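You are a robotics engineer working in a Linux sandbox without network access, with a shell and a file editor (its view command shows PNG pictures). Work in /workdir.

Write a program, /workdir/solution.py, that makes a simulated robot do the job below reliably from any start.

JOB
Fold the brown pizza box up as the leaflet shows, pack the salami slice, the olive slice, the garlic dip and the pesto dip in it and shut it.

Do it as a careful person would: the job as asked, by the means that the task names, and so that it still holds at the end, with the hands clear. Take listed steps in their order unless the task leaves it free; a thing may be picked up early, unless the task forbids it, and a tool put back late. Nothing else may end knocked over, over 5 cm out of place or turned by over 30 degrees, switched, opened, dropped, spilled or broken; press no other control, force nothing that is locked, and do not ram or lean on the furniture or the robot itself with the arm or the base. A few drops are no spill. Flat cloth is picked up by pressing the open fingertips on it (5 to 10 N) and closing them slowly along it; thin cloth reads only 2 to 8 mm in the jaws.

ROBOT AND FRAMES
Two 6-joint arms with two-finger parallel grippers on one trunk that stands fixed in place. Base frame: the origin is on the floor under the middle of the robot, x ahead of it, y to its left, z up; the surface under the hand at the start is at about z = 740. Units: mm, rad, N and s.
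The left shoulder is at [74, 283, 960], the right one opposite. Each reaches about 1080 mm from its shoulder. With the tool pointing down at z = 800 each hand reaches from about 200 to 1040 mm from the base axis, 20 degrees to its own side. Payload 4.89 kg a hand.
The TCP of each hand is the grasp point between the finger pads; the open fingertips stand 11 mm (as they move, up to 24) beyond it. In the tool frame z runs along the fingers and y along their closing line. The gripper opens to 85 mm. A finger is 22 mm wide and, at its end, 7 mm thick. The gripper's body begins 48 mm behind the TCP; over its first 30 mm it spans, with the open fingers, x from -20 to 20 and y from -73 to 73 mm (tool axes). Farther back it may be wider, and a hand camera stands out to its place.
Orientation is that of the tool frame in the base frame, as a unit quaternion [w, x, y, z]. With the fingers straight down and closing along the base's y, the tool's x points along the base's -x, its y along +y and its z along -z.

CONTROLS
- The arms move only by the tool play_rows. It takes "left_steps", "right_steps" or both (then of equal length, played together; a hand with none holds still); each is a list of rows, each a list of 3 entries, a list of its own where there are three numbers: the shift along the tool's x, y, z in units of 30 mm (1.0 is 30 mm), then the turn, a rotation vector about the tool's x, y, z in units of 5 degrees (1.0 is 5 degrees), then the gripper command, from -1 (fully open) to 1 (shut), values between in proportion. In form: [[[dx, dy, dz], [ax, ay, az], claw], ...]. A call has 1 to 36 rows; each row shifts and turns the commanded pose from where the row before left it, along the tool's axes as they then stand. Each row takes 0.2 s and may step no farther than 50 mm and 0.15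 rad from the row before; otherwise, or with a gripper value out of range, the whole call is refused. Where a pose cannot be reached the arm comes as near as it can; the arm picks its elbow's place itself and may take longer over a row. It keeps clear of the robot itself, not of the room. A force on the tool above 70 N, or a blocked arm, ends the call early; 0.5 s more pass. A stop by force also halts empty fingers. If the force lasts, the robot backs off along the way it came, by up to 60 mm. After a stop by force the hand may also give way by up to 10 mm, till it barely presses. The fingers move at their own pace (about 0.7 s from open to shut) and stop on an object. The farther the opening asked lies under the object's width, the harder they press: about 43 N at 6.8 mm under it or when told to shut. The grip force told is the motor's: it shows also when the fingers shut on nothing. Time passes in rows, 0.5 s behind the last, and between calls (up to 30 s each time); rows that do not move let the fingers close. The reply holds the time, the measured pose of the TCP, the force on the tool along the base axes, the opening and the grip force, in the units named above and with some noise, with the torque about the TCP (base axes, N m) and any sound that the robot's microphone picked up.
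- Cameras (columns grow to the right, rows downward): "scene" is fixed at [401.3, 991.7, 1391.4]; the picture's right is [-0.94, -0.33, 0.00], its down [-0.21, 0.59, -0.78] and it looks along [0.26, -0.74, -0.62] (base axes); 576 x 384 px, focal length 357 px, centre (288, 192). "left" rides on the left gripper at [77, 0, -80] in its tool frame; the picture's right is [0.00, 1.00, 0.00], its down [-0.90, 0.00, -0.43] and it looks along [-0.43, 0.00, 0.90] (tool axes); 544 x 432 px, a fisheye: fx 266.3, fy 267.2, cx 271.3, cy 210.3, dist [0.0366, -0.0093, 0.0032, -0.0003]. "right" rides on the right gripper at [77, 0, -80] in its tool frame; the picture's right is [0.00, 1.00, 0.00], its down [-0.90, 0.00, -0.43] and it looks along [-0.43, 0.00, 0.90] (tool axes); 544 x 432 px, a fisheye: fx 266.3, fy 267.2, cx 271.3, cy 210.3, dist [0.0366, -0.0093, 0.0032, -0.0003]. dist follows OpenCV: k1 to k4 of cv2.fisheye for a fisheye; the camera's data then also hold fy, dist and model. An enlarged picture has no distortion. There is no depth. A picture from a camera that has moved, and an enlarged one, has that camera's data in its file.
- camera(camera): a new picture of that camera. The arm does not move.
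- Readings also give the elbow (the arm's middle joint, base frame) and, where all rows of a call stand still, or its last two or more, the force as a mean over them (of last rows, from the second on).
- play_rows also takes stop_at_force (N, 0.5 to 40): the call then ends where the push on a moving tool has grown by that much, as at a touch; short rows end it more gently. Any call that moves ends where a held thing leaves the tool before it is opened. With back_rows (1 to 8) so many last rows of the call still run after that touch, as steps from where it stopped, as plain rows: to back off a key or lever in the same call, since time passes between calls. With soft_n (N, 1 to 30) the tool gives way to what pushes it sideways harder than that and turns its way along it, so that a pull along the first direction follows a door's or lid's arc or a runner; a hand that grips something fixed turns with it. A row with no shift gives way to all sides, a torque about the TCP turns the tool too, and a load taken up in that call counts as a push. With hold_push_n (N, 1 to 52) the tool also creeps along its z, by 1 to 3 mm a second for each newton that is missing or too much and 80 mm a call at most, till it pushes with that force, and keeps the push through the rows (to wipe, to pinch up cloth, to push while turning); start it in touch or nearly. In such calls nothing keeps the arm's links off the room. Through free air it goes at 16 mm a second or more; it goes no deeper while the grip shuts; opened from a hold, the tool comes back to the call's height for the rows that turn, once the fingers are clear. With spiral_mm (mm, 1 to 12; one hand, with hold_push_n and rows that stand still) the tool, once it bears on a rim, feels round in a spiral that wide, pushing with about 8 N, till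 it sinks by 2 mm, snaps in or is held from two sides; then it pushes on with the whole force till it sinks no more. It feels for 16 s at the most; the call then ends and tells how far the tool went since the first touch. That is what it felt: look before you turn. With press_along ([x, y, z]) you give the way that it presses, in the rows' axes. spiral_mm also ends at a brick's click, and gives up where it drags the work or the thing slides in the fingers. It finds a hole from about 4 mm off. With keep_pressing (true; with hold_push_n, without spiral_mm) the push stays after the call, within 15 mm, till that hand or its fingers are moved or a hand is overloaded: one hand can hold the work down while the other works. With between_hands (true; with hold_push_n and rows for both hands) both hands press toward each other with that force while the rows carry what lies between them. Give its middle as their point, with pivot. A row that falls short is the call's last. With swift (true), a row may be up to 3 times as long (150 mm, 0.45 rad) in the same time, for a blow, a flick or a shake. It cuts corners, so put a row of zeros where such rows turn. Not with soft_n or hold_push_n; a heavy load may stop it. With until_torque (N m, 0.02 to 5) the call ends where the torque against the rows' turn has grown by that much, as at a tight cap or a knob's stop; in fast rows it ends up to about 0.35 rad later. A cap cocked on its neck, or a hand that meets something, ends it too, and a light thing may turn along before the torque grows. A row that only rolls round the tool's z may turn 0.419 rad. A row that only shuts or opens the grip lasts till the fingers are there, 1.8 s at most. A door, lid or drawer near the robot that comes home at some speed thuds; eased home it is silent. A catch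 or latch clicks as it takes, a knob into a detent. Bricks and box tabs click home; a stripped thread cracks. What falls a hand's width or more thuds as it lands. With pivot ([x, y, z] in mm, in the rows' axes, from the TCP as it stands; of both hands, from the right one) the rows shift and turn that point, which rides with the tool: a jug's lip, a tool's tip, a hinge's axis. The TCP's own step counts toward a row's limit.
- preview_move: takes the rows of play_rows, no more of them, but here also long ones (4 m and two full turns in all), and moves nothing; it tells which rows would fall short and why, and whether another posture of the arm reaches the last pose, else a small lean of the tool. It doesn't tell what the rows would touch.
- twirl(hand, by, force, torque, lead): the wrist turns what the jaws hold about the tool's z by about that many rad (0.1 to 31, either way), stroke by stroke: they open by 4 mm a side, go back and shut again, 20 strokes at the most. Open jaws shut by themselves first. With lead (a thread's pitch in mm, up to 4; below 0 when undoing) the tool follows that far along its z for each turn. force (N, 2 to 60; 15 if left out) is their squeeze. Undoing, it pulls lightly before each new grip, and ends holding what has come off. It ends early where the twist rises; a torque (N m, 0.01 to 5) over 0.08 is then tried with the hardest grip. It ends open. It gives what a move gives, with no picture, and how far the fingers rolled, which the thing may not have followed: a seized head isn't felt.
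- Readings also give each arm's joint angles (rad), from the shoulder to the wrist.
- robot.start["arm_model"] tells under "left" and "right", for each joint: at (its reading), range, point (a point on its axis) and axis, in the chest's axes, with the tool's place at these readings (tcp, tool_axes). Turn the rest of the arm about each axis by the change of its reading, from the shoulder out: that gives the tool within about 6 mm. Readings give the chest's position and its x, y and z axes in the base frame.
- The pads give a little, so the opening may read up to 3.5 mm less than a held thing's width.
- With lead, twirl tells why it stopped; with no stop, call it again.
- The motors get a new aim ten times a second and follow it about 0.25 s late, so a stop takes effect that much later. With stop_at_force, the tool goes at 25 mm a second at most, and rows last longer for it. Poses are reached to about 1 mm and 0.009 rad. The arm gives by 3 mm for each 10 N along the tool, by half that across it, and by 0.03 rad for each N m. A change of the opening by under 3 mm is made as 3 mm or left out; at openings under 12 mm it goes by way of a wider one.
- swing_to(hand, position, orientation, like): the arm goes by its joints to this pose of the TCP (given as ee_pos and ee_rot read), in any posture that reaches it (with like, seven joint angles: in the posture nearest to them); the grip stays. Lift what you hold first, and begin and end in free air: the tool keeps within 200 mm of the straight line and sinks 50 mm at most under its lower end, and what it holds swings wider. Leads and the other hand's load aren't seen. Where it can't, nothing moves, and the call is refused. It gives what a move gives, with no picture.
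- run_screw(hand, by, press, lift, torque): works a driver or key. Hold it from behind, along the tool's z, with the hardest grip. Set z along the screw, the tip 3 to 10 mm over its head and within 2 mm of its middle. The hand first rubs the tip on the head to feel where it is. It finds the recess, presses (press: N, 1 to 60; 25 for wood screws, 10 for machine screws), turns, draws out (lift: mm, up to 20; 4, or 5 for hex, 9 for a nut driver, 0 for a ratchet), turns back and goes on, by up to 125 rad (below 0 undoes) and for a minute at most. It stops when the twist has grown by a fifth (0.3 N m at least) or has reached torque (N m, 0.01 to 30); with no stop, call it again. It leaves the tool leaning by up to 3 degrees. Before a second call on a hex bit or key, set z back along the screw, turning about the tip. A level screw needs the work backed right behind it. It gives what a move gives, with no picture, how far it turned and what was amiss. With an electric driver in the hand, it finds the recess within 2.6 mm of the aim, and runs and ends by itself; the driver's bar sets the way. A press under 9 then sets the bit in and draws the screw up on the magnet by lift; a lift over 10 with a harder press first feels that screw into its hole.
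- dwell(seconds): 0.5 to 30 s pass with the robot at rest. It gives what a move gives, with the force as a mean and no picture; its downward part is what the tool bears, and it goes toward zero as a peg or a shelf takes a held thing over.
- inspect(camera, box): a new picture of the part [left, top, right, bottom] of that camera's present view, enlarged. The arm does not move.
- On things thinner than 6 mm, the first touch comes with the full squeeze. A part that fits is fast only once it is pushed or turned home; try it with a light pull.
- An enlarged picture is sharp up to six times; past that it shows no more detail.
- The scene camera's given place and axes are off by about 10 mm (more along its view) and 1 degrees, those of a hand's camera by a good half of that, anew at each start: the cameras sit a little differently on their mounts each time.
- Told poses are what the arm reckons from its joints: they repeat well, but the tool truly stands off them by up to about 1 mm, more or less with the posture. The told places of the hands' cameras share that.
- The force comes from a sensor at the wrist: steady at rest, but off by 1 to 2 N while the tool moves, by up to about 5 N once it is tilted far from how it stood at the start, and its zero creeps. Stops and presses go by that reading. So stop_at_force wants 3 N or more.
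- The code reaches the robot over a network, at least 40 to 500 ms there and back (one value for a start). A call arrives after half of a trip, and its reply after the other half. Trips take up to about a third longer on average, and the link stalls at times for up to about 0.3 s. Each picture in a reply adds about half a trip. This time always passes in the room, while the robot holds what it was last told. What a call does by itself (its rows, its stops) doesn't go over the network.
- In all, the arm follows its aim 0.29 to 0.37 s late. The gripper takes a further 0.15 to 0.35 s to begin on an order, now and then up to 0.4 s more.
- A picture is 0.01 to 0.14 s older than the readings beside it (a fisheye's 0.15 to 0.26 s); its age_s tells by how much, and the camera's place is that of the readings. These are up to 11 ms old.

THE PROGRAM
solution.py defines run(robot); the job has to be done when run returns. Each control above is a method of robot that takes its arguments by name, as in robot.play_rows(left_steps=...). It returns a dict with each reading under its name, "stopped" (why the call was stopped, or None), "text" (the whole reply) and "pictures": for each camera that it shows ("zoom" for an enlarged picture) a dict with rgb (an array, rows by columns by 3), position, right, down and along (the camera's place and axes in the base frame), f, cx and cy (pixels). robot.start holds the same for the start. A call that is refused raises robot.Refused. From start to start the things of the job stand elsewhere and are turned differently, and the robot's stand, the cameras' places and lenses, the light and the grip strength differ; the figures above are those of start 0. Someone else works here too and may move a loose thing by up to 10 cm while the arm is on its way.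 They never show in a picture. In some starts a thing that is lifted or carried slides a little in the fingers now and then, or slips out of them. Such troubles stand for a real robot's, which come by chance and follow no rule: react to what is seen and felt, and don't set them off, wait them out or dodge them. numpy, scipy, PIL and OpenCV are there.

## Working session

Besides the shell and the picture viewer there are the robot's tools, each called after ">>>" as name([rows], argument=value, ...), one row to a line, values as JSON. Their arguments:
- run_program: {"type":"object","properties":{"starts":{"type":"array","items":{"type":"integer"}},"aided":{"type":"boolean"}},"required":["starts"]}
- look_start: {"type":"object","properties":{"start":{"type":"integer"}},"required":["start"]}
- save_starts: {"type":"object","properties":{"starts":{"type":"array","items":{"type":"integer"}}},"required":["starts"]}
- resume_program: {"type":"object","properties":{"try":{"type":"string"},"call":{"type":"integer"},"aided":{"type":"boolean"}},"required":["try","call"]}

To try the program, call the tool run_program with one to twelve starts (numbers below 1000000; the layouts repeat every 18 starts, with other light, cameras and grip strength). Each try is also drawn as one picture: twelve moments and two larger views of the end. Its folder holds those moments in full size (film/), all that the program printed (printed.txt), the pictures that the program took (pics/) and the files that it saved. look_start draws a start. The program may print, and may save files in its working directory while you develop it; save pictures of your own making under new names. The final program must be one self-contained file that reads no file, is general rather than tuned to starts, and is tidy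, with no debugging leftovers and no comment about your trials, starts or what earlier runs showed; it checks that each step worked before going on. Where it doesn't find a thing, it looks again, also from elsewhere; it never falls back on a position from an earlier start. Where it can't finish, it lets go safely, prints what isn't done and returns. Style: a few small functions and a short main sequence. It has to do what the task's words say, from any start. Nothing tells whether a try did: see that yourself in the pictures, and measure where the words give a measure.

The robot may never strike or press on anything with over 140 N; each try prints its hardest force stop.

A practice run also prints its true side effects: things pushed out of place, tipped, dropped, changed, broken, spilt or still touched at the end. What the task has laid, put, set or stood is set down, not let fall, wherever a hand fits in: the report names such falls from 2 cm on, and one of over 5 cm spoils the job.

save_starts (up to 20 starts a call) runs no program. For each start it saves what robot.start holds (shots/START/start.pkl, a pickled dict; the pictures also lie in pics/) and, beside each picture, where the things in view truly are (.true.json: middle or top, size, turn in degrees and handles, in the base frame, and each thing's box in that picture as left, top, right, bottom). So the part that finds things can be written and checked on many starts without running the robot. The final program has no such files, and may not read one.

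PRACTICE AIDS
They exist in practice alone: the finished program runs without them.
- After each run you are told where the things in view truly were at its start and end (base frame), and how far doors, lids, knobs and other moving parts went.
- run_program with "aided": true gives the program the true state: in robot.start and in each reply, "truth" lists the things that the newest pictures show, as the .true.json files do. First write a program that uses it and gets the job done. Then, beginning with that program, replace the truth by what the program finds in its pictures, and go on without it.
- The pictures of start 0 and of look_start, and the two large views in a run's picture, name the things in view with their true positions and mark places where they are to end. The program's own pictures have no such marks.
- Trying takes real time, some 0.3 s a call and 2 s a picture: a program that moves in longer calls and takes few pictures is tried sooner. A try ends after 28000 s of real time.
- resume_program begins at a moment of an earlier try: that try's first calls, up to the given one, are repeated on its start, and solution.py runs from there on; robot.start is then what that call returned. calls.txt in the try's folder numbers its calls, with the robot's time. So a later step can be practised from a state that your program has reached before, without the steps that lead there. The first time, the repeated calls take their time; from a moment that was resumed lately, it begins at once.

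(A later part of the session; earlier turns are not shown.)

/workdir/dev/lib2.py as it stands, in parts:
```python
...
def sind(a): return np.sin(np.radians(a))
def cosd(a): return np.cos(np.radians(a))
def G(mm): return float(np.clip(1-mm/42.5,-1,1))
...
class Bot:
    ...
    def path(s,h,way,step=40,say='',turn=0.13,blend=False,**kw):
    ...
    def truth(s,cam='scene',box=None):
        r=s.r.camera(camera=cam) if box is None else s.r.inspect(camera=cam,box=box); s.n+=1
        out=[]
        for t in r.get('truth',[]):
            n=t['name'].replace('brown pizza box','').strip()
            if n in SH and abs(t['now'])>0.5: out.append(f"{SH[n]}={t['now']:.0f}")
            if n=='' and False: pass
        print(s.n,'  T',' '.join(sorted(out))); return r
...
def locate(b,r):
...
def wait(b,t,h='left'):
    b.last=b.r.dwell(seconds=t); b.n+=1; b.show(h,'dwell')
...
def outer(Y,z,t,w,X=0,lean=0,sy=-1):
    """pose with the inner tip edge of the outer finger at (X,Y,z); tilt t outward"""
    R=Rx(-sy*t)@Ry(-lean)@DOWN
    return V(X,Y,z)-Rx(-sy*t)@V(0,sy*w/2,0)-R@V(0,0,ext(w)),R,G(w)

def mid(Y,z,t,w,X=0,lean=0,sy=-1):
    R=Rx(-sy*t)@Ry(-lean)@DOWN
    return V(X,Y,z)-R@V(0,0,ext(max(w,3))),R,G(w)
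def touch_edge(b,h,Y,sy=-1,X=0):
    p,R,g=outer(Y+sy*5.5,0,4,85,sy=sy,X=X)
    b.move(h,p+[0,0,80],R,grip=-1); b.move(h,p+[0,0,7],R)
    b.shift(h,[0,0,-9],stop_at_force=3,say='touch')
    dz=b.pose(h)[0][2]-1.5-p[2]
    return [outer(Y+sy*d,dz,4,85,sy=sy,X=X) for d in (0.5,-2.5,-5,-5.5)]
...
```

>>> resume_program(try="024_start12", call=65, aided=true)

```text
start 12: the program ran to its end; ended at 206 s after 44 calls; force stops 0; side effects: pizza box is still touched; pizza box inner is still touched; picture: runs/029_start12/film.png
truly, at the start (base frame, mm): brown pizza box middle [814.0, 304.0, 741.0], turned 33.0 degrees; salami slice middle [791.0, -80.0, 760.0], turned -78.0 degrees; brown pizza box inside top [813.0, 306.0, 743.0], turned 33.0 degrees; olive slice middle [871.0, -64.0, 760.0], turned -78.0 degrees; garlic dip middle [946.0, -13.0, 763.0], turned -78.0 degrees; pesto dip middle [999.0, -74.0, 763.0], turned -78.0 degrees; brown pizza box left lid wing middle [593.0, 449.0, 741.0], turned to 0.0 degrees (shut 90.0, open 0.0); bristle head middle [678.0, -325.0, 759.0], turned -90.0 degrees; soap valve middle [748.0, -255.0, 752.0], turned -90.0 degrees; brown pizza box left back ear middle [651.0, 343.0, 741.0], turned to 0.0 degrees (shut 90.0, open 0.0); pump spring middle [778.0, -325.0, 753.0], turned -90.0 degrees; brown pizza box lid middle [685.0, 504.0, 741.0], turned to -0.0 degrees (shut 90.0, open 0.0); brown pizza box back wall middle [748.0, 407.0, 741.0], turned to -0.0 degrees (shut 90.0, open 0.0); pump piston middle [848.0, -280.0, 754.0], turned -90.0 degrees; brown pizza box left side middle [716.0, 241.0, 741.0], turned to 0.0 degrees (shut 90.0, open 0.0); brown pizza box lid flap middle [624.0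, 598.0, 741.0], turned to 0.0 degrees (shut 90.0, open 0.0)
truly, at the end (base frame, mm): brown pizza box middle [764.0, 230.0, 741.0], turned 1.0 degrees; salami slice middle [791.0, -80.0, 760.0], turned -78.0 degrees; brown pizza box inside top [764.0, 232.0, 743.0], turned 1.0 degrees; olive slice middle [871.0, -64.0, 760.0], turned -78.0 degrees; garlic dip middle [946.0, -13.0, 763.0], turned -78.0 degrees; pesto dip middle [999.0, -74.0, 763.0], turned -78.0 degrees; brown pizza box wall top middle [765.0, 136.0, 792.0], turned to 89.4 degrees (shut 90.0, open 0.0); brown pizza box front wall middle [765.0, 133.0, 767.0], turned to 88.3 degrees (shut 90.0, open 0.0); brown pizza box inner wall middle [765.0, 151.0, 770.0], turned to 62.3 degrees (shut 90.0, open 0.0); brown pizza box left front ear middle [702.0, 136.0, 767.0], turned to 89.5 degrees (shut 90.0, open 0.0); brown pizza box back wall middle [762.0, 352.0, 742.0], turned to 0.5 degrees (shut 90.0, open 0.0); brown pizza box left side middle [672.0, 229.0, 767.0], turned to 89.2 degrees (shut 90.0, open 0.0); brown pizza box right side middle [856.0, 231.0, 767.0], turned to 89.2 degrees (shut 90.0, open 0.0); brown pizza box left back ear middle [670.0, 351.0, 766.0], turned to -0.7 degrees (shut 90.0, open 0.0); brown pizza box right back ear middle [855.0, 353.0, 766.0], turned to -1.0 degrees (shut 90.0, open 0.0); brown pizza box lid middle [761.0, 469.0, 742.0], turned to -0.5 degrees (shut 90.0, open 0.0)
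truly, parts that move: brown pizza box left lid wing turns from 90 (shut) to 0 (open) degrees: 0 at the start, 0 to 0 on the way, 0 at the end; brown pizza box left back ear turns from 90 (shut) to 0 (open) degrees: 0 at the start, -0.8 to 0 on the way, -0.7 at the end; brown pizza box lid turns from 90 (shut) to 0 (open) degrees: -0 at the start, -0.5 to -0 on the way, -0.5 at the end; brown pizza box back wall turns from 90 (shut) to 0 (open) degrees: -0 at the start, -0 to 0.5 on the way, 0.5 at the end; brown pizza box left side turns from 90 (shut) to 0 (open) degrees: 0 at the start, 0 to 90 on the way, 89.2 at the end; brown pizza box lid flap turns from 90 (shut) to 0 (open) degrees: 0 at the start, 0 to 0 on the way, 0 at the end; brown pizza box right front ear turns from 90 (shut) to 0 (open) degrees: 80.5 at the start, 80.5 to 113.3 on the way, 89.5 at the end; brown pizza box right side turns from 90 (shut) to 0 (open) degrees: 78 at the start, 77 to 90 on the way, 89.2 at the end
8) d (-0.3 -0.9 0.4) F (0.3 -1.6 1.1) op 85.2 | (-3.7 -1.5 44.2) 
16   T FW=80 IW=6 LBE=-1 LFE=88 LS=81 RBE=-1 RFE=87 RS=77 WT=15
17 top 20 r (-0.2 -54.9 119.4) d (-0.2 -0.9 0.9) F (1.9 -1.5 1.8) op 85.2 | (-4.3 -1.0 44.3) 
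18   T FW=89 IW=4 LBE=-1 LFE=90 LS=81 RBE=-1 RFE=90 RS=77 WT=13
19 top 45 r (-0.5 -40.3 112.1) d (-0.5 -0.7 1.7) F (1.9 -2.3 4.0) op 85.6 | (-4.2 -0.5 44.3) 
20   T FW=93 IW=11 LBE=-1 LFE=108 LS=81 RBE=-1 RFE=102 RS=77 WT=24
21 top 72 r (-0.3 -31.0 97.7) d (-0.3 -1.4 2.0) F (0.1 -3.2 4.8) op 86.4 | (-4.2 -0.7 44.4) 
22   T FW=94 IW=13 LBE=-1 LFE=115 LS=81 RBE=-1 RFE=107 RS=78 WT=48
23 dwell r (-0.1 -30.6 97.4) d (-0.1 -1.0 1.7) F (0.8 -1.8 4.4) op 86.0 | (-4.1 -0.4 44.1) 
24 off r (0.2 -109.1 150.7) d (0.2 0.3 0.1) F (1.0 1.1 -0.2) op 85.2 | (-4.5 -0.3 44.6) 
25   T FW=54 IW=2 LBE=-1 LFE=86 LS=80 RBE=-1 RFE=80 RS=78 WT=27
CHECK 25
26 ready r (0.7 -168.1 69.8) d (0.7 -0.1 0.2) F (1.6 0.5 0.2) op 46.4 | (-3.2 -1.3 43.5) 
27   T FW=54 IW=2 LBE=-1 LFE=86 LS=80 RBE=-1 RFE=80 RS=78 WT=27
28 -120 37 52 46 r (-0.1 -124.2 68.4) d (-0.1 -1.2 -0.2) F (1.6 -0.8 0.3) op 46.4 | (-3.9 -1.4 44.2) 
29   T FW=84 IW=2 LBE=-1 LFE=88 LS=80 RBE=-1 RFE=88 RS=77 WT=30
30 -99.5 36 52 46 r (0.4 -103.9 68.6) d (0.4 -1.4 1.0) F (2.3 -1.9 0.9) op 46.8 | (-3.8 -1.4 44.0) 
31   T FW=92 IW=4 LBE=-1 LFE=103 LS=80 RBE=-1 RFE=100 RS=78 WT=39
32 -99 35 25 38 r (0.2 -91.9 71.4) d (0.2 -0.4 7.5) F (0.6 -3.0 11.1) op 38.9 | (-3.8 -1.3 43.7) 
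33   T FW=93 IW=13 LBE=-1 LFE=114 LS=81 RBE=-1 RFE=113 RS=81 WT=62
34 -99 32 5 30 r (0.2 -83.7 72.2) d (0.2 2.4 15.1) F (-2.5 0.6 25.0) op 30.8 | (-5.4 -0.9 45.0) 
35   T FW=91 IW=24 LBE=-1 LFE=114 LS=89 RBE=-1 RFE=113 RS=89 WT=72
36 -99 26 0 20 r (0.2 -87.1 57.6) d (0.0 0.0 0.0) F (0.7 0.6 3.6) op 21.6 | (-5.2 -0.3 46.1) stopped in row 2 (right hand): the held thing left the tool; the commanded pose is now the measured one
37 -99 26 0 20 r (0.5 -88.5 51.4) d (0.5 0.5 0.9) F (0.4 3.1 6.2) op 19.2 | (-5.1 -0.1 46.2) 
38   T FW=89 IW=59 LBE=-1 LFE=90 LS=90 RBE=-1 RFE=90 RS=90 WT=97
39 -99 24 0 13 r (0.3 -89.5 50.8) d (0.3 3.0 2.1) F (2.4 8.6 7.0) op 18.0 | (-5.0 -0.2 46.2) 
40   T FW=89 IW=67 LBE=-1 LFE=90 LS=90 RBE=-1 RFE=90 RS=90 WT=94
41 pinch r (0.2 -90.1 50.8) d (0.2 2.9 2.2) F (1.8 7.2 6.8) op 17.2 | (-4.8 -0.6 46.2) 
42   T FW=89 IW=73 LBE=-1 LFE=90 LS=90 RBE=-1 RFE=90 RS=90 WT=90
43 open r (0.1 -93.9 45.5) d (0.1 -0.9 -1.2) F (2.0 2.7 1.8) op 40.0 | (-5.3 -0.9 46.0) 
44   T FW=88 IW=62 LBE=-1 LFE=90 LS=89 RBE=-1 RFE=90 RS=89 WT=89
```

```bash
cd /workdir; d=$(ls -d runs/* | tail -1); head -24 $d/printed.txt | cut -c1-230 | sed 's/ LBE=-1//;s/ RBE=-1//'
```

```text
1   T LFE=86 LS=82 RFE=80 RS=78
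   at [762.4 230.  740. ] 0.77
4 touch r (-0.6 -163.9 13.9) d (0.0 0.0 0.0) F (0.6 -0.0 0.9) op 85.2 | (-4.4 -1.9 44.5) TOUCH
5 20 r (0.6 -170.3 71.1) d (0.6 -3.0 -0.0) F (0.6 -5.9 0.6) op 85.6 | (-4.5 -0.2 44.1) 
6   T FW=10 IW=8 LFE=86 LS=82 RFE=80 RS=78 WT=9
7 25 r (0.6 -165.5 79.1) d (0.6 -2.6 0.5) F (0.9 -6.0 1.2) op 85.6 | (-4.2 -0.4 44.3) 
8   T FW=13 IW=11 LFE=86 LS=82 RFE=80 RS=78 WT=12
9 31 r (0.5 -157.6 86.8) d (0.5 -2.6 1.0) F (1.2 -6.4 2.7) op 85.6 | (-3.8 -0.5 44.3) 
10   T FW=11 IW=15 LFE=86 LS=82 RFE=80 RS=78 WT=24
11 40 r (0.1 -142.9 93.5) d (0.1 -1.4 -0.3) F (1.3 -2.9 0.0) op 85.2 | (-4.5 -0.9 44.4) 
12   T FW=25 IW=10 LFE=86 LS=82 RFE=80 RS=78 WT=21
13 60 r (0.2 -112.1 104.9) d (0.2 -1.2 0.5) F (1.7 -2.6 1.1) op 85.2 | (-4.1 -1.0 44.2) 
14   T FW=50 IW=8 LFE=86 LS=82 RFE=80 RS=78 WT=18
15 88 r (-0.3 -69.1 110.8) d (-0.3 -0.9 0.4) F (0.3 -1.6 1.1) op 85.2 | (-3.7 -1.5 44.2) 
16   T FW=80 IW=6 LFE=88 LS=81 RFE=87 RS=77 WT=15
17 top 20 r (-0.2 -54.9 119.4) d (-0.2 -0.9 0.9) F (1.9 -1.5 1.8) op 85.2 | (-4.3 -1.0 44.3) 
18   T FW=89 IW=4 LFE=90 LS=81 RFE=90 RS=77 WT=13
19 top 45 r (-0.5 -40.3 112.1) d (-0.5 -0.7 1.7) F (1.9 -2.3 4.0) op 85.6 | (-4.2 -0.5 44.3) 
20   T FW=93 IW=11 LFE=108 LS=81 RFE=102 RS=77 WT=24
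21 top 72 r (-0.3 -31.0 97.7) d (-0.3 -1.4 2.0) F (0.1 -3.2 4.8) op 86.4 | (-4.2 -0.7 44.4) 
22   T FW=94 IW=13 LFE=115 LS=81 RFE=107 RS=78 WT=48
23 dwell r (-0.1 -30.6 97.4) d (-0.1 -1.0 1.7) F (0.8 -1.8 4.4) op 86.0 | (-4.1 -0.4 44.1) 
24 off r (0.2 -109.1 150.7) d (0.2 0.3 0.1) F (1.0 1.1 -0.2) op 85.2 | (-4.5 -0.3 44.6) 
25   T FW=54 IW=2 LFE=86 LS=80 RFE=80 RS=78 WT=27
```

```bash
cd /workdir; cat >> dev/lib2.py <<'E'
def front2(b,h='right'):
    way=touch_edge(b,h,-200.5)
    def arc(a):
        r=104-np.interp(a,[3,8,17,25,35,45,60],[5.5,4.5,4,6,12,20,24]); t=np.interp(a,[1.5,5,12,20,45,90],[4,12,30,45,45,30])
        return outer(-96.5-r*cosd(a),r*sind(a)-0.5,t,85)
    b.path(h,way+[arc(a) for a in (1.5,3,5,8,11,14,17,20,22.5,25,28,31,35,40,45,52,60,70,80,88,97)],say='up',turn=0.07); b.truth('left')
    wait(b,8,h)
    b.path(h,[arc(80),arc(60),outer(-160,105,35,85)],say='off'); b.truth('left')
def inner_tip(Y,z,t,w): return outer(Y-w*cosd(t),z-w*sind(t),t,w)
def roll(b,h='right'):
    b.path(h,[inner_tip(-162,125,35,34),inner_tip(-162,85,35,34)],say='ready')
    b.path(h,[inner_tip(-82,88,35,34)],step=10,say='in'); b.truth('left')
    for w in (inner_tip(-76,72,35,34),inner_tip(-72,55,35,34),outer(-99.5,36,15,28),outer(-99.5,27,0,24),outer(-99.5,13,0,23)):
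        b.path(h,[w],step=3,turn=0.05,blend=True,say='roll'); b.truth('left')
E
cat > dev/exp.py <<'E'
def run(robot):
    b=Bot(robot); b.grip['left']=G(50); locate(b,b.truth('right')); h='right'
    front2(b)
    print('CHECK',b.n)
    roll(b)
    b.path(h,[outer(-99,17,0,13)],step=1.2,blend=True,say='pinch'); b.truth('left')
    b.path(h,[mid(-93,17,0,3)]*4,say='pinch'); b.truth('left')
    b.path(h,[mid(-93,11,0,3)],step=2,say='down'); b.truth('left')
    b.path(h,[mid(-93,13,0,40)]*4,say='open'); b.truth('left')
    print('CHECK',b.n)
E
cat dev/lib2.py dev/exp.py > solution.py
```

```text
(no output)
```

>>> resume_program(try="024_start12", call=65, aided=true)

```text
start 12: the program crashed; ended at 198 s after 28 calls; force stops 1, the hardest at 72 N; side effects: pizza box is still touched; pizza box inner is still touched; picture: runs/030_start12/film.png
truly, at the start (base frame, mm): brown pizza box middle [814.0, 304.0, 741.0], turned 33.0 degrees; salami slice middle [791.0, -80.0, 760.0], turned -78.0 degrees; brown pizza box inside top [813.0, 306.0, 743.0], turned 33.0 degrees; olive slice middle [871.0, -64.0, 760.0], turned -78.0 degrees; garlic dip middle [946.0, -13.0, 763.0], turned -78.0 degrees; pesto dip middle [999.0, -74.0, 763.0], turned -78.0 degrees; brown pizza box left lid wing middle [593.0, 449.0, 741.0], turned to 0.0 degrees (shut 90.0, open 0.0); bristle head middle [678.0, -325.0, 759.0], turned -90.0 degrees; soap valve middle [748.0, -255.0, 752.0], turned -90.0 degrees; brown pizza box left back ear middle [651.0, 343.0, 741.0], turned to 0.0 degrees (shut 90.0, open 0.0); pump spring middle [778.0, -325.0, 753.0], turned -90.0 degrees; brown pizza box lid middle [685.0, 504.0, 741.0], turned to -0.0 degrees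 (shut 90.0, open 0.0); brown pizza box back wall middle [748.0, 407.0, 741.0], turned to -0.0 degrees (shut 90.0, open 0.0); pump piston middle [848.0, -280.0, 754.0], turned -90.0 degrees; brown pizza box left side middle [716.0, 241.0, 741.0], turned to 0.0 degrees (shut 90.0, open 0.0); brown pizza box lid flap middle [624.0, 598.0, 741.0], turned to 0.0 degrees (shut 90.0, open 0.0)
truly, at the end (base frame, mm): brown pizza box middle [764.0, 230.0, 741.0], turned 1.0 degrees; salami slice middle [791.0, -80.0, 760.0], turned -78.0 degrees; brown pizza box inside top [764.0, 231.0, 743.0], turned 1.0 degrees; olive slice middle [871.0, -64.0, 760.0], turned -78.0 degrees; garlic dip middle [946.0, -13.0, 763.0], turned -78.0 degrees; pesto dip middle [999.0, -74.0, 763.0], turned -78.0 degrees; brown pizza box inner wall middle [765.0, 141.0, 791.0], turned to 51.1 degrees (shut 90.0, open 0.0); brown pizza box wall top middle [766.0, 114.0, 789.0], turned to 66.6 degrees (shut 90.0, open 0.0); brown pizza box front wall middle [766.0, 122.0, 764.0], turned to 65.0 degrees (shut 90.0, open 0.0); brown pizza box back wall middle [763.0, 351.0, 742.0], turned to 0.3 degrees (shut 90.0, open 0.0); brown pizza box right front ear middle [828.0, 144.0, 766.0], turned to 104.2 degrees (shut 90.0, open 0.0); brown pizza box left front ear middle [704.0, 135.0, 766.0], turned to 88.7 degrees (shut 90.0, open 0.0); brown pizza box right side middle [855.0, 231.0, 767.0], turned to 91.9 degrees (shut 90.0, open 0.0); brown pizza box left side middle [673.0, 229.0, 767.0], turned to 91.1 degrees (shut 90.0, open 0.0); brown pizza box right back ear middle [854.0, 352.0, 766.0], turned to -1.0 degrees (shut 90.0, open 0.0); brown pizza box left back ear middle [672.0, 350.0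, 766.0], turned to -0.7 degrees (shut 90.0, open 0.0)
truly, parts that move: brown pizza box left lid wing turns from 90 (shut) to 0 (open) degrees: 0 at the start, 0 to 0 on the way, 0 at the end; brown pizza box left back ear turns from 90 (shut) to 0 (open) degrees: 0 at the start, -0.8 to 0 on the way, -0.7 at the end; brown pizza box lid turns from 90 (shut) to 0 (open) degrees: -0 at the start, -0 to -0 on the way, -0 at the end; brown pizza box back wall turns from 90 (shut) to 0 (open) degrees: -0 at the start, -0 to 0.5 on the way, 0.3 at the end; brown pizza box left side turns from 90 (shut) to 0 (open) degrees: 0 at the start, 0 to 91.6 on the way, 91.1 at the end; brown pizza box lid flap turns from 90 (shut) to 0 (open) degrees: 0 at the start, 0 to 0 on the way, 0 at the end; brown pizza box right front ear turns from 90 (shut) to 0 (open) degrees: 80.5 at the start, 80.5 to 106.5 on the way, 104.2 at the end; brown pizza box right side turns from 90 (shut) to 0 (open) degrees: 78 at the start, 77.9 to 92.1 on the way, 91.9 at the end
1   T LBE=-1 LFE=86 LS=82 RBE=-1 RFE=80 RS=78
   at [762.4 230.  740. ] 0.77
4 touch r (-0.7 -163.8 14.1) d (0.0 0.0 0.0) F (0.7 0.1 1.1) op 85.2 | (-4.9 -1.9 44.6) TOUCH
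5 up r (-0.3 -57.1 110.3) d (-0.3 -1.8 0.8) F (2.3 -1.5 2.8) op 85.2 | (-4.3 -1.6 44.9) 
6   T FW=59 IW=11 LBE=-1 LFE=86 LS=82 RBE=-1 RFE=81 RS=78 WT=66
7 dwell r (-0.3 -57.0 110.2) d (-0.3 -1.7 0.7) F (2.7 -1.1 2.3) op 85.2 | (-4.4 -0.6 44.5) 
8 off r (-1.0 -132.5 137.7) d (-1.0 -1.1 -0.5) F (1.0 0.7 -0.2) op 85.2 | (-6.1 -1.3 44.7) 
9   T FW=32 IW=1 LBE=-1 LFE=86 LS=82 RBE=-1 RFE=80 RS=78 WT=37
CHECK 9
10 ready r (-0.0 -189.9 94.6) d (-0.0 -0.5 0.1) F (0.8 0.7 0.7) op 34.4 | (-5.7 -1.3 44.9) 
11 in r (-0.4 -110.3 99.4) d (-0.4 -0.9 1.9) F (3.1 -2.0 2.3) op 34.4 | (-4.6 -2.7 44.6) 
12   T FW=55 IW=5 LBE=-1 LFE=86 LS=82 RBE=-1 RFE=80 RS=78 WT=59
13 roll r (-0.6 -104.0 84.1) d (-0.6 -0.6 2.6) F (1.9 -2.0 4.6) op 35.2 | (-4.5 -2.1 44.2) 
14   T FW=53 IW=8 LBE=-1 LFE=86 LS=82 RBE=-1 RFE=80 RS=78 WT=88
15 roll r (-0.2 -99.5 70.8) d (-0.2 -0.1 6.3) F (0.5 -1.4 11.0) op 36.0 | (-3.9 -2.2 43.7) 
16   T FW=63 IW=9 LBE=-1 LFE=94 LS=84 RBE=-1 RFE=100 RS=83 WT=93
17 roll r (-0.2 -91.9 75.5) d (0.0 0.0 0.0) F (0.6 -0.8 4.3) op 28.8 | (-4.9 -2.3 44.3) stopped in row 7 (right hand): the held thing left the tool; the commanded pose is now the measured one
18 roll r (-0.0 -91.4 73.8) d (-0.0 0.8 11.0) F (-5.4 -2.2 24.0) op 30.0 | (-3.3 -2.0 43.0) 
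19   T FW=62 IW=13 LBE=-1 LFE=98 LS=89 RBE=-1 RFE=102 RS=88 WT=97
20 roll r (0.1 -82.5 74.7) d (0.1 5.0 23.4) F (-6.0 5.3 42.2) op 25.2 | (-3.6 -2.9 43.8) 
21   T FW=65 IW=40 LBE=-1 LFE=102 LS=90 RBE=-1 RFE=105 RS=90 WT=76
22 roll r (0.2 -82.8 73.2) d (0.2 5.2 35.8) F (-12.3 2.4 62.7) op 26.8 | (-3.7 -2.6 42.4) 
23   T FW=67 IW=52 LBE=-1 LFE=104 LS=91 RBE=-1 RFE=106 RS=91 WT=66
24 pinch r (0.8 -80.7 72.7) d (0.8 11.8 31.0) F (-3.0 20.0 54.2) op 16.1 | (-3.9 -3.3 43.9) 
25   T FW=68 IW=62 LBE=-1 LFE=98 LS=92 RBE=-1 RFE=106 RS=92 WT=57
26 pinch r (0.7 -77.7 73.8) d (0.7 15.3 32.2) F (0.3 31.1 53.5) op 0.0 | (-4.0 -3.9 43.8) 
27   T FW=67 IW=64 LBE=-1 LFE=89 LS=91 RBE=-1 RFE=106 RS=92 WT=55
28 down r (1.8 -78.4 75.2) d (0.0 0.0 0.0) F (-3.0 -1.3 7.7) op 0.0 | (-1.2 -0.3 5.6) stops so far: 1, the hardest at 72 N stopped in row 4 (right hand): the force on the tool passed its limit at 72 N (the readings are from after the stop); the commanded pose is now the measured one
force stop
```

```bash
cd /workdir; cat >> dev/lib2.py <<'E'
def front3(b,h='right'):
    way=touch_edge(b,h,-200.5)
    def arc(a):
        r=104-np.interp(a,[3,8,17,25],[5.5,4.5,4,6]); t=np.interp(a,[1.5,5,12,20],[4,12,30,45])
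        return outer(-96.5-r*cosd(a),r*sind(a)-0.5,t,85)
    way+=[arc(a) for a in (1.5,3,5,8,11,14,17,20,22.5,25)]
    way+=[outer(Y,z,t,85) for Y,z,t in ((-180,43,45),(-174,45,45),(-166,46,45),(-156,46,45),(-144,46,42),(-130,45,38),(-115,44,34),(-104,42,30),(-97.5,42,30))]
    b.path(h,way,say='up',turn=0.07); b.truth('left')
    wait(b,10,h)
    b.path(h,[outer(-125,42,30,85),outer(-165,75,30,85),outer(-200,95,35,85)],say='off'); b.truth('left')
def roll(b,h='right'):
    b.path(h,[inner_tip(-170,125,35,45),inner_tip(-170,78,35,45)],say='ready')
    b.path(h,[inner_tip(-120,80,55,45),inner_tip(-79,76,60,45)],step=8,say='in'); b.truth('left')
    for w in (outer(-100,36,45,37),outer(-100,36,27,31),outer(-100,35,4,27),outer(-99.5,26,0,24),outer(-99.5,13,0,23)):
        b.path(h,[w],step=3,turn=0.05,blend=True,say='roll'); b.truth('left')
E
cat > dev/exp.py <<'E'
def run(robot):
    b=Bot(robot); b.grip['left']=G(50); locate(b,b.truth('right')); h='right'
    front3(b)
    print('CHECK',b.n)
    roll(b)
    b.path(h,[outer(-99,17,0,13)],step=1.2,blend=True,say='pinch'); b.truth('left')
    b.path(h,[mid(-93,17,0,3)]*4,say='pinch'); b.truth('left')
    b.path(h,[mid(-93,11,0,3)],step=2,say='down'); b.truth('left')
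    b.path(h,[mid(-93,13,0,40)]*4,say='open'); b.truth('left')
    print('CHECK',b.n)
E
cat dev/lib2.py dev/exp.py > solution.py
```

```text
(no output)
```

>>> resume_program(try="024_start12", call=65, aided=true)

```text
start 12: the program ran to its end; ended at 200 s after 30 calls; force stops 0; side effects: pizza box is still touched; pizza box inner is still touched; picture: runs/031_start12/film.png
truly, at the start (base frame, mm): brown pizza box middle [814.0, 304.0, 741.0], turned 33.0 degrees; salami slice middle [791.0, -80.0, 760.0], turned -78.0 degrees; brown pizza box inside top [813.0, 306.0, 743.0], turned 33.0 degrees; olive slice middle [871.0, -64.0, 760.0], turned -78.0 degrees; garlic dip middle [946.0, -13.0, 763.0], turned -78.0 degrees; pesto dip middle [999.0, -74.0, 763.0], turned -78.0 degrees; brown pizza box left lid wing middle [593.0, 449.0, 741.0], turned to 0.0 degrees (shut 90.0, open 0.0); bristle head middle [678.0, -325.0, 759.0], turned -90.0 degrees; soap valve middle [748.0, -255.0, 752.0], turned -90.0 degrees; brown pizza box left back ear middle [651.0, 343.0, 741.0], turned to 0.0 degrees (shut 90.0, open 0.0); pump spring middle [778.0, -325.0, 753.0], turned -90.0 degrees; brown pizza box lid middle [685.0, 504.0, 741.0], turned to -0.0 degrees (shut 90.0, open 0.0); brown pizza box back wall middle [748.0, 407.0, 741.0], turned to -0.0 degrees (shut 90.0, open 0.0); pump piston middle [848.0, -280.0, 754.0], turned -90.0 degrees; brown pizza box left side middle [716.0, 241.0, 741.0], turned to 0.0 degrees (shut 90.0, open 0.0); brown pizza box lid flap middle [624.0, 598.0, 741.0], turned to 0.0 degrees (shut 90.0, open 0.0)
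truly, at the end (base frame, mm): brown pizza box middle [764.0, 230.0, 741.0], turned 1.0 degrees; salami slice middle [791.0, -80.0, 760.0], turned -78.0 degrees; brown pizza box inside top [764.0, 232.0, 743.0], turned 1.0 degrees; olive slice middle [871.0, -64.0, 760.0], turned -78.0 degrees; garlic dip middle [946.0, -13.0, 763.0], turned -78.0 degrees; pesto dip middle [999.0, -74.0, 763.0], turned -78.0 degrees; brown pizza box inner wall middle [765.0, 113.0, 753.0], turned to 7.4 degrees (shut 90.0, open 0.0); brown pizza box front wall middle [765.0, 109.0, 741.0], turned to -0.0 degrees (shut 90.0, open 0.0); brown pizza box wall top middle [765.0, 87.0, 743.0], turned to 152.8 degrees (shut 90.0, open 0.0); brown pizza box left front ear middle [697.0, 139.0, 771.0], turned to 95.2 degrees (shut 90.0, open 0.0); brown pizza box back wall middle [762.0, 352.0, 742.0], turned to 0.4 degrees (shut 90.0, open 0.0); brown pizza box right front ear middle [833.0, 141.0, 772.0], turned to 95.1 degrees (shut 90.0, open 0.0); brown pizza box left side middle [668.0, 229.0, 766.0], turned to 79.6 degrees (shut 90.0, open 0.0); brown pizza box right side middle [860.0, 231.0, 766.0], turned to 77.6 degrees (shut 90.0, open 0.0); brown pizza box left back ear middle [666.0, 351.0, 766.0], turned to -0.7 degrees (shut 90.0, open 0.0); brown pizza box right back ear middle [860.0, 353.0, 766.0], turned to -1.0 degrees (shut 90.0, open 0.0)
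truly, parts that move: brown pizza box left lid wing turns from 90 (shut) to 0 (open) degrees: 0 at the start, 0 to 0 on the way, 0 at the end; brown pizza box left back ear turns from 90 (shut) to 0 (open) degrees: 0 at the start, -0.8 to 0 on the way, -0.7 at the end; brown pizza box lid turns from 90 (shut) to 0 (open) degrees: -0 at the start, -0 to -0 on the way, -0 at the end; brown pizza box back wall turns from 90 (shut) to 0 (open) degrees: -0 at the start, -0 to 0.4 on the way, 0.4 at the end; brown pizza box left side turns from 90 (shut) to 0 (open) degrees: 0 at the start, 0 to 81.6 on the way, 79.6 at the end; brown pizza box lid flap turns from 90 (shut) to 0 (open) degrees: 0 at the start, 0 to 0 on the way, 0 at the end; brown pizza box right front ear turns from 90 (shut) to 0 (open) degrees: 80.5 at the start, 80.5 to 103.2 on the way, 95.1 at the end; brown pizza box right side turns from 90 (shut) to 0 (open) degrees: 78 at the start, 77.6 to 78.1 on the way, 77.6 at the end
1   T LBE=-1 LFE=86 LS=82 RBE=-1 RFE=80 RS=78
   at [762.4 230.  740. ] 0.77
4 touch r (-0.6 -163.9 13.9) d (0.0 0.0 0.0) F (0.6 -0.0 0.9) op 85.2 | (-4.4 -1.9 44.5) TOUCH
5 up r (-0.5 -66.9 73.5) d (-0.5 -0.8 0.9) F (1.3 -2.2 1.5) op 85.2 | (-4.1 -0.6 44.7) 
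6   T FW=11 IW=10 LBE=-1 LFE=88 LS=82 RBE=-1 RFE=88 RS=78 WT=126
7 dwell r (-0.5 -66.9 73.5) d (-0.5 -0.8 0.9) F (1.5 -1.8 1.0) op 85.2 | (-4.1 -1.0 44.1) 
8 off r (0.8 -171.6 128.6) d (0.8 -0.2 0.4) F (0.8 0.8 0.0) op 85.2 | (-4.2 -0.2 44.3) 
9   T FW=4 IW=4 LBE=-1 LFE=86 LS=82 RBE=-1 RFE=80 RS=78 WT=75
CHECK 9
10 ready r (0.5 -201.3 83.2) d (0.5 -0.3 0.1) F (1.0 0.3 0.3) op 45.1 | (-4.7 -0.7 44.3) 
11 in r (0.0 -110.3 68.4) d (0.0 -1.0 0.9) F (2.4 -1.7 1.6) op 45.6 | (-4.2 -0.9 43.9) 
12   T FW=7 IW=9 LBE=-1 LFE=89 LS=82 RBE=-1 RFE=89 RS=78 WT=134
13 roll r (-0.5 -103.9 66.1) d (-0.5 -0.6 0.7) F (1.9 0.1 1.5) op 38.4 | (-4.4 -0.8 44.0) 
14   T FW=4 IW=9 LBE=-1 LFE=88 LS=82 RBE=-1 RFE=88 RS=78 WT=136
15 roll r (-0.3 -97.9 65.3) d (-0.3 -0.9 1.1) F (2.0 -0.5 1.2) op 31.2 | (-4.2 -0.6 44.1) 
16   T FW=4 IW=9 LBE=-1 LFE=87 LS=81 RBE=-1 RFE=87 RS=78 WT=133
17 roll r (-0.8 -88.4 60.8) d (-0.8 -0.2 0.8) F (1.6 -0.8 1.8) op 28.3 | (-4.1 -0.8 44.3) 
18   T FW=4 IW=8 LBE=-1 LFE=87 LS=81 RBE=-1 RFE=87 RS=78 WT=134
19 roll r (-0.4 -87.9 50.9) d (-0.4 -0.4 0.6) F (0.5 0.5 3.5) op 25.2 | (-4.3 -0.4 44.1) 
20   T FW=1 IW=9 LBE=-1 LFE=90 LS=81 RBE=-1 RFE=90 RS=78 WT=143
21 roll r (-0.3 -87.4 39.3) d (-0.3 0.6 1.9) F (0.6 0.7 3.9) op 22.1 | (-4.2 -0.4 44.4) 
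22   T IW=9 LBE=-1 LFE=99 LS=81 RBE=-1 RFE=98 RS=78 WT=156
23 pinch r (-0.6 -93.1 42.0) d (-0.6 -0.6 0.3) F (0.3 0.5 1.8) op 14.4 | (-4.4 -0.4 44.0) 
24   T FW=1 IW=9 LBE=-1 LFE=97 LS=80 RBE=-1 RFE=97 RS=78 WT=154
25 pinch r (0.1 -93.5 42.6) d (0.1 -0.5 1.0) F (0.7 -1.7 2.9) op 2.9 | (-4.0 -0.3 43.9) 
26   T FW=4 IW=9 LBE=-1 LFE=100 LS=80 RBE=-1 RFE=99 RS=78 WT=154
27 down r (-0.0 -93.2 38.0) d (-0.0 -0.2 2.4) F (-0.4 -0.3 5.6) op 2.4 | (-4.0 -0.5 43.8) 
28   T FW=1 IW=12 LBE=-1 LFE=104 LS=80 RBE=-1 RFE=103 RS=78 WT=157
29 open r (-0.5 -93.9 36.7) d (-0.5 -0.9 1.0) F (0.8 0.1 3.0) op 40.8 | (-4.3 -0.9 43.9) 
30   T IW=7 LBE=-1 LFE=95 LS=80 RBE=-1 RFE=95 RS=78 WT=153
CHECK 30
```

```bash
cd /workdir; cat >> dev/lib2.py <<'E'
def walltop(b,h='right'):
    way=touch_edge(b,h,-200.5)
    def arc(a):
        r=104-np.interp(a,[3,8,17,25],[5.5,4.5,4,6]); t=np.interp(a,[1.5,5,12,20],[4,12,30,45])
        return outer(-96.5-r*cosd(a),r*sind(a)-0.5,t,85)
    way+=[arc(a) for a in (1.5,3,5,8,11,14,17,20)]
    way+=[outer(Y,z,t,85) for Y,z,t in ((-187,37,45),(-183,38,45),(-178,38.5,42),(-172,39,32),(-164,40,18),(-155,41,8))]
    b.path(h,way,say='up',turn=0.07); b.truth('left')
    def top(a): return outer(-146.5-43*cosd(a),43*sind(a)+np.interp(a,[90,150],[0,3]),4,85)
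    b.path(h,[top(a) for a in (90,105,120,135,150)],say='150'); b.truth('left')
    wait(b,10,h)
    b.path(h,[top(a) for a in (130,110,95)]+[outer(-162,40,4,85)],say='off'); b.truth('right')
def corner(b,h='right'):
    way=touch_edge(b,h,-148)
    def arc(a):
        r=np.interp(a,[40,90],[46,38]); t=np.interp(a,[30,90],[4,30])
        return outer(-96.5-r*cosd(a)-np.interp(a,[40,90],[0,2]),r*sind(a),t,85)
    b.path(h,way+[arc(a) for a in (3,7,12,18,25,32,40,50,60,70,80,90)],say='90'); b.truth('left')
def roll(b,h='right'):
    for w in (outer(-99,37,38,44),outer(-99,35,22,38),outer(-99,33,6,32),outer(-99,25,0,26),outer(-99,13,0,24)):
        b.path(h,[w],step=2.5,turn=0.05,blend=True,say='roll'); b.truth('left')
E
cat > dev/exp.py <<'E'
def run(robot):
    b=Bot(robot); b.grip['left']=G(50); locate(b,b.truth('right')); h='right'
    walltop(b)
    print('CHECK',b.n)
    corner(b)
    roll(b)
    b.path(h,[outer(-99,17,0,13)],step=1.2,blend=True,say='pinch'); b.truth('left')
    b.path(h,[mid(-93,17,0,3)]*4,say='pinch'); b.truth('left')
    b.path(h,[mid(-93,11,0,3)],step=2,say='down'); b.truth('left')
    b.path(h,[mid(-93,13,0,40)]*4,say='open'); b.truth('left')
    print('CHECK',b.n)
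E
sed -i "s/if n in SH and abs(t\['now'\])>0.5/if n in SH and abs(t['now'])>1.5/" dev/lib2.py
cat dev/lib2.py dev/exp.py > solution.py
```

```text
(no output)
```

>>> resume_program(try="024_start12", call=65, aided=true)

```text
start 12: the program ran to its end; ended at 207 s after 34 calls; force stops 0; side effects: pizza box is still touched; pizza box inner is still touched; picture: runs/032_start12/film.png
truly, at the start (base frame, mm): brown pizza box middle [814.0, 304.0, 741.0], turned 33.0 degrees; salami slice middle [791.0, -80.0, 760.0], turned -78.0 degrees; brown pizza box inside top [813.0, 306.0, 743.0], turned 33.0 degrees; olive slice middle [871.0, -64.0, 760.0], turned -78.0 degrees; garlic dip middle [946.0, -13.0, 763.0], turned -78.0 degrees; pesto dip middle [999.0, -74.0, 763.0], turned -78.0 degrees; brown pizza box left lid wing middle [593.0, 449.0, 741.0], turned to 0.0 degrees (shut 90.0, open 0.0); bristle head middle [678.0, -325.0, 759.0], turned -90.0 degrees; soap valve middle [748.0, -255.0, 752.0], turned -90.0 degrees; brown pizza box left back ear middle [651.0, 343.0, 741.0], turned to 0.0 degrees (shut 90.0, open 0.0); pump spring middle [778.0, -325.0, 753.0], turned -90.0 degrees; brown pizza box lid middle [685.0, 504.0, 741.0], turned to -0.0 degrees (shut 90.0, open 0.0); brown pizza box back wall middle [748.0, 407.0, 741.0], turned to -0.0 degrees (shut 90.0, open 0.0); pump piston middle [848.0, -280.0, 754.0], turned -90.0 degrees; brown pizza box left side middle [716.0, 241.0, 741.0], turned to 0.0 degrees (shut 90.0, open 0.0); brown pizza box lid flap middle [624.0, 598.0, 741.0], turned to 0.0 degrees (shut 90.0, open 0.0)
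truly, at the end (base frame, mm): brown pizza box middle [764.0, 229.0, 741.0], turned 0.0 degrees; salami slice middle [791.0, -80.0, 760.0], turned -78.0 degrees; brown pizza box inside top [764.0, 230.0, 743.0], turned 0.0 degrees; olive slice middle [871.0, -64.0, 760.0], turned -78.0 degrees; garlic dip middle [946.0, -13.0, 763.0], turned -78.0 degrees; pesto dip middle [999.0, -74.0, 763.0], turned -78.0 degrees; brown pizza box inner wall middle [764.0, 148.0, 782.0], turned to 120.4 degrees (shut 90.0, open 0.0); brown pizza box front wall middle [764.0, 130.0, 767.0], turned to 85.4 degrees (shut 90.0, open 0.0); brown pizza box wall top middle [764.0, 129.0, 795.0], turned to 15.8 degrees (shut 90.0, open 0.0); brown pizza box left front ear middle [702.0, 135.0, 766.0], turned to 89.3 degrees (shut 90.0, open 0.0); brown pizza box right front ear middle [826.0, 136.0, 766.0], turned to 89.3 degrees (shut 90.0, open 0.0); brown pizza box back wall middle [763.0, 351.0, 742.0], turned to 0.5 degrees (shut 90.0, open 0.0); brown pizza box left side middle [672.0, 228.0, 767.0], turned to 90.1 degrees (shut 90.0, open 0.0); brown pizza box right side middle [855.0, 229.0, 767.0], turned to 90.1 degrees (shut 90.0, open 0.0); brown pizza box left back ear middle [671.0, 350.0, 766.0], turned to -0.7 degrees (shut 90.0, open 0.0); brown pizza box right back ear middle [855.0, 350.0, 766.0], turned to -1.0 degrees (shut 90.0, open 0.0)
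truly, parts that move: brown pizza box left lid wing turns from 90 (shut) to 0 (open) degrees: 0 at the start, 0 to 0 on the way, 0 at the end; brown pizza box left back ear turns from 90 (shut) to 0 (open) degrees: 0 at the start, -0.8 to 0 on the way, -0.7 at the end; brown pizza box lid turns from 90 (shut) to 0 (open) degrees: -0 at the start, -0 to -0 on the way, -0 at the end; brown pizza box back wall turns from 90 (shut) to 0 (open) degrees: -0 at the start, -0 to 0.5 on the way, 0.5 at the end; brown pizza box left side turns from 90 (shut) to 0 (open) degrees: 0 at the start, 0 to 90.5 on the way, 90.1 at the end; brown pizza box lid flap turns from 90 (shut) to 0 (open) degrees: 0 at the start, 0 to 0 on the way, 0 at the end; brown pizza box right front ear turns from 90 (shut) to 0 (open) degrees: 80.5 at the start, 80.5 to 101.5 on the way, 89.3 at the end; brown pizza box right side turns from 90 (shut) to 0 (open) degrees: 78 at the start, 78 to 90.4 on the way, 90.1 at the end
1   T LFE=86 LS=82 RFE=80 RS=78
   at [762.4 230.  740. ] 0.77
4 touch r (-0.7 -163.8 14.1) d (0.0 0.0 0.0) F (0.7 0.1 1.1) op 85.2 | (-4.9 -1.9 44.6) TOUCH
5 up r (-0.2 -116.1 57.7) d (-0.2 -1.7 0.1) F (1.8 -3.3 1.3) op 85.2 | (-4.2 -1.3 44.4) 
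6   T FW=12 IW=18 LFE=86 LS=82 RFE=80 RS=78 WT=47
7 150 r (-0.1 -69.1 39.4) d (-0.1 -1.5 1.2) F (0.6 -2.9 2.1) op 85.2 | (-4.4 -0.5 44.4) 
8   T FW=4 IW=14 LFE=90 LS=82 RFE=90 RS=78 WT=135
9 dwell r (-0.3 -68.6 39.0) d (-0.3 -1.0 0.8) F (1.5 -2.2 1.9) op 85.2 | (-4.0 -0.5 44.3) 
10 off r (-0.3 -120.7 53.6) d (-0.3 -0.3 -0.1) F (1.1 0.4 0.2) op 85.2 | (-4.9 -0.1 44.1) 
11   T IW=6 LFE=86 LS=82 RFE=80 RS=78 WT=80
CHECK 11
14 touch r (-0.2 -111.7 15.2) d (0.0 0.0 0.0) F (0.5 0.1 1.7) op 85.2 | (-4.1 -0.3 44.3) TOUCH
15 90 r (-0.0 -68.8 69.4) d (-0.0 -1.7 0.8) F (0.1 -4.2 2.4) op 85.2 | (-4.7 0.2 43.9) 
16   T FW=84 IW=5 LFE=96 LS=82 RFE=102 RS=78 WT=69
17 roll r (0.4 -98.8 65.8) d (0.4 -3.5 -2.2) F (0.6 -8.4 0.2) op 58.3 | (-4.4 0.7 44.3) 
18   T FW=66 IW=8 LFE=86 LS=82 RFE=85 RS=82 WT=81
19 roll r (0.4 -92.2 61.8) d (0.4 -2.2 -1.6) F (3.0 -3.2 0.1) op 54.8 | (-4.1 0.4 44.6) 
20   T FW=68 IW=14 LFE=93 LS=88 RFE=91 RS=88 WT=92
21 roll r (0.3 -85.7 57.3) d (0.3 -0.1 -0.9) F (4.9 0.5 0.4) op 52.0 | (-4.1 0.2 43.9) 
22   T FW=74 IW=62 LFE=89 LS=90 RFE=89 RS=90 WT=59
23 roll r (0.3 -84.2 56.7) d (0.3 1.8 7.5) F (0.4 4.6 11.3) op 46.0 | (-3.7 -0.2 43.8) 
24   T FW=78 IW=114 LFE=89 LS=90 RFE=89 RS=90 WT=10
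25 roll r (0.1 -83.8 55.2) d (0.1 3.2 17.9) F (-3.1 4.9 29.1) op 45.1 | (-3.5 0.3 42.6) 
26   T FW=80 IW=116 LFE=89 LS=90 RFE=89 RS=90 WT=9
27 pinch r (-0.0 -83.3 53.0) d (-0.0 9.2 11.3) F (2.2 22.4 16.6) op 43.6 | (-4.3 -1.3 43.6) 
28   T FW=81 IW=119 LFE=89 LS=90 RFE=89 RS=90 WT=8
29 pinch r (0.3 -83.5 51.8) d (0.3 9.5 10.2) F (2.1 21.5 15.7) op 42.8 | (-5.2 -3.6 46.5) 
30   T FW=82 IW=121 LFE=89 LS=90 RFE=89 RS=90 WT=8
31 down r (0.2 -83.1 49.1) d (0.2 9.9 13.5) F (1.4 21.3 18.5) op 40.8 | (-4.3 -4.2 45.8) 
32   T FW=84 IW=126 LFE=89 LS=90 RFE=89 RS=90 WT=5
33 open r (-0.4 -85.8 40.1) d (-0.4 7.2 4.4) F (5.8 20.6 4.3) op 42.8 | (-4.6 -5.5 46.9) 
34   T FW=85 IW=120 LFE=89 LS=90 RFE=89 RS=90 WT=16
CHECK 34
```

```bash
cd /workdir; cat >> dev/lib2.py <<'E'
def front4(b,h='right'):
    way=touch_edge(b,h,-200.5); z0=way[0][0][2]-outer(0,0,4,85)[0][2]
    def arc(a):
        r=104-np.interp(a,[3,8,17,25],[5.5,4.5,4,6]); t=np.interp(a,[1.5,5,12,20],[4,12,30,45])
        return outer(-96.5-r*cosd(a),r*sind(a)-0.5,t,85)
    way+=[arc(a) for a in (1.5,3,5,8,11,14,17,20,22.5)]
    way+=[outer(Y,z,t,85) for Y,z,t in ((-185,40.5,45),(-180,42,45),(-174,43,45),(-166,43,38),(-156,43,28),(-144,43,18),(-130,40,10))]
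    b.path(h,way,say='up',turn=0.07); b.truth('left')
    way=[outer(Y,z,t,85) for Y,z,t in ((-146,35,6),(-153,20,4),(-153,z0,4),(-147,z0,4),(-143.5,z0,4),(-142.5,z0,4))]
    b.path(h,way,say='down',step=10); b.truth('left')
    def arc(a):
        r=np.interp(a,[40,90],[46,38]); t=np.interp(a,[30,90],[4,30])
        return outer(-96.5-r*cosd(a)-np.interp(a,[40,90],[0,2]),r*sind(a),t,85)
    b.path(h,[arc(a) for a in (3,7,12,18,25,32,40,50,60,70,80,90)],say='90'); b.truth('left')
def roll(b,h='right'):
    b.path(h,[outer(-99,37,66,85)],say='tilt'); b.truth('left')
    for w in (outer(-99,37,64,45),outer(-99,36,45,37),outer(-99,36,27,31),outer(-99,35,4,27),outer(-99,26,0,24),outer(-99,13,0,23)):
        b.path(h,[w],step=2.5,turn=0.05,blend=True,say='roll'); b.truth('left')
E
cat > dev/exp.py <<'E'
def run(robot):
    b=Bot(robot); b.grip['left']=G(50); locate(b,b.truth('right')); h='right'
    front4(b)
    roll(b)
    b.path(h,[outer(-99,17,0,13)],step=1.2,blend=True,say='pinch'); b.truth('left')
    b.path(h,[mid(-93,17,0,3)]*4,say='pinch'); b.truth('left')
    b.path(h,[mid(-93,11,0,3)],step=2,say='down'); b.truth('left')
    b.path(h,[mid(-93,13,0,40)]*4,say='open'); b.truth('left')
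    print('CHECK',b.n)
E
cat dev/lib2.py dev/exp.py > solution.py
```

```text
(no output)
```

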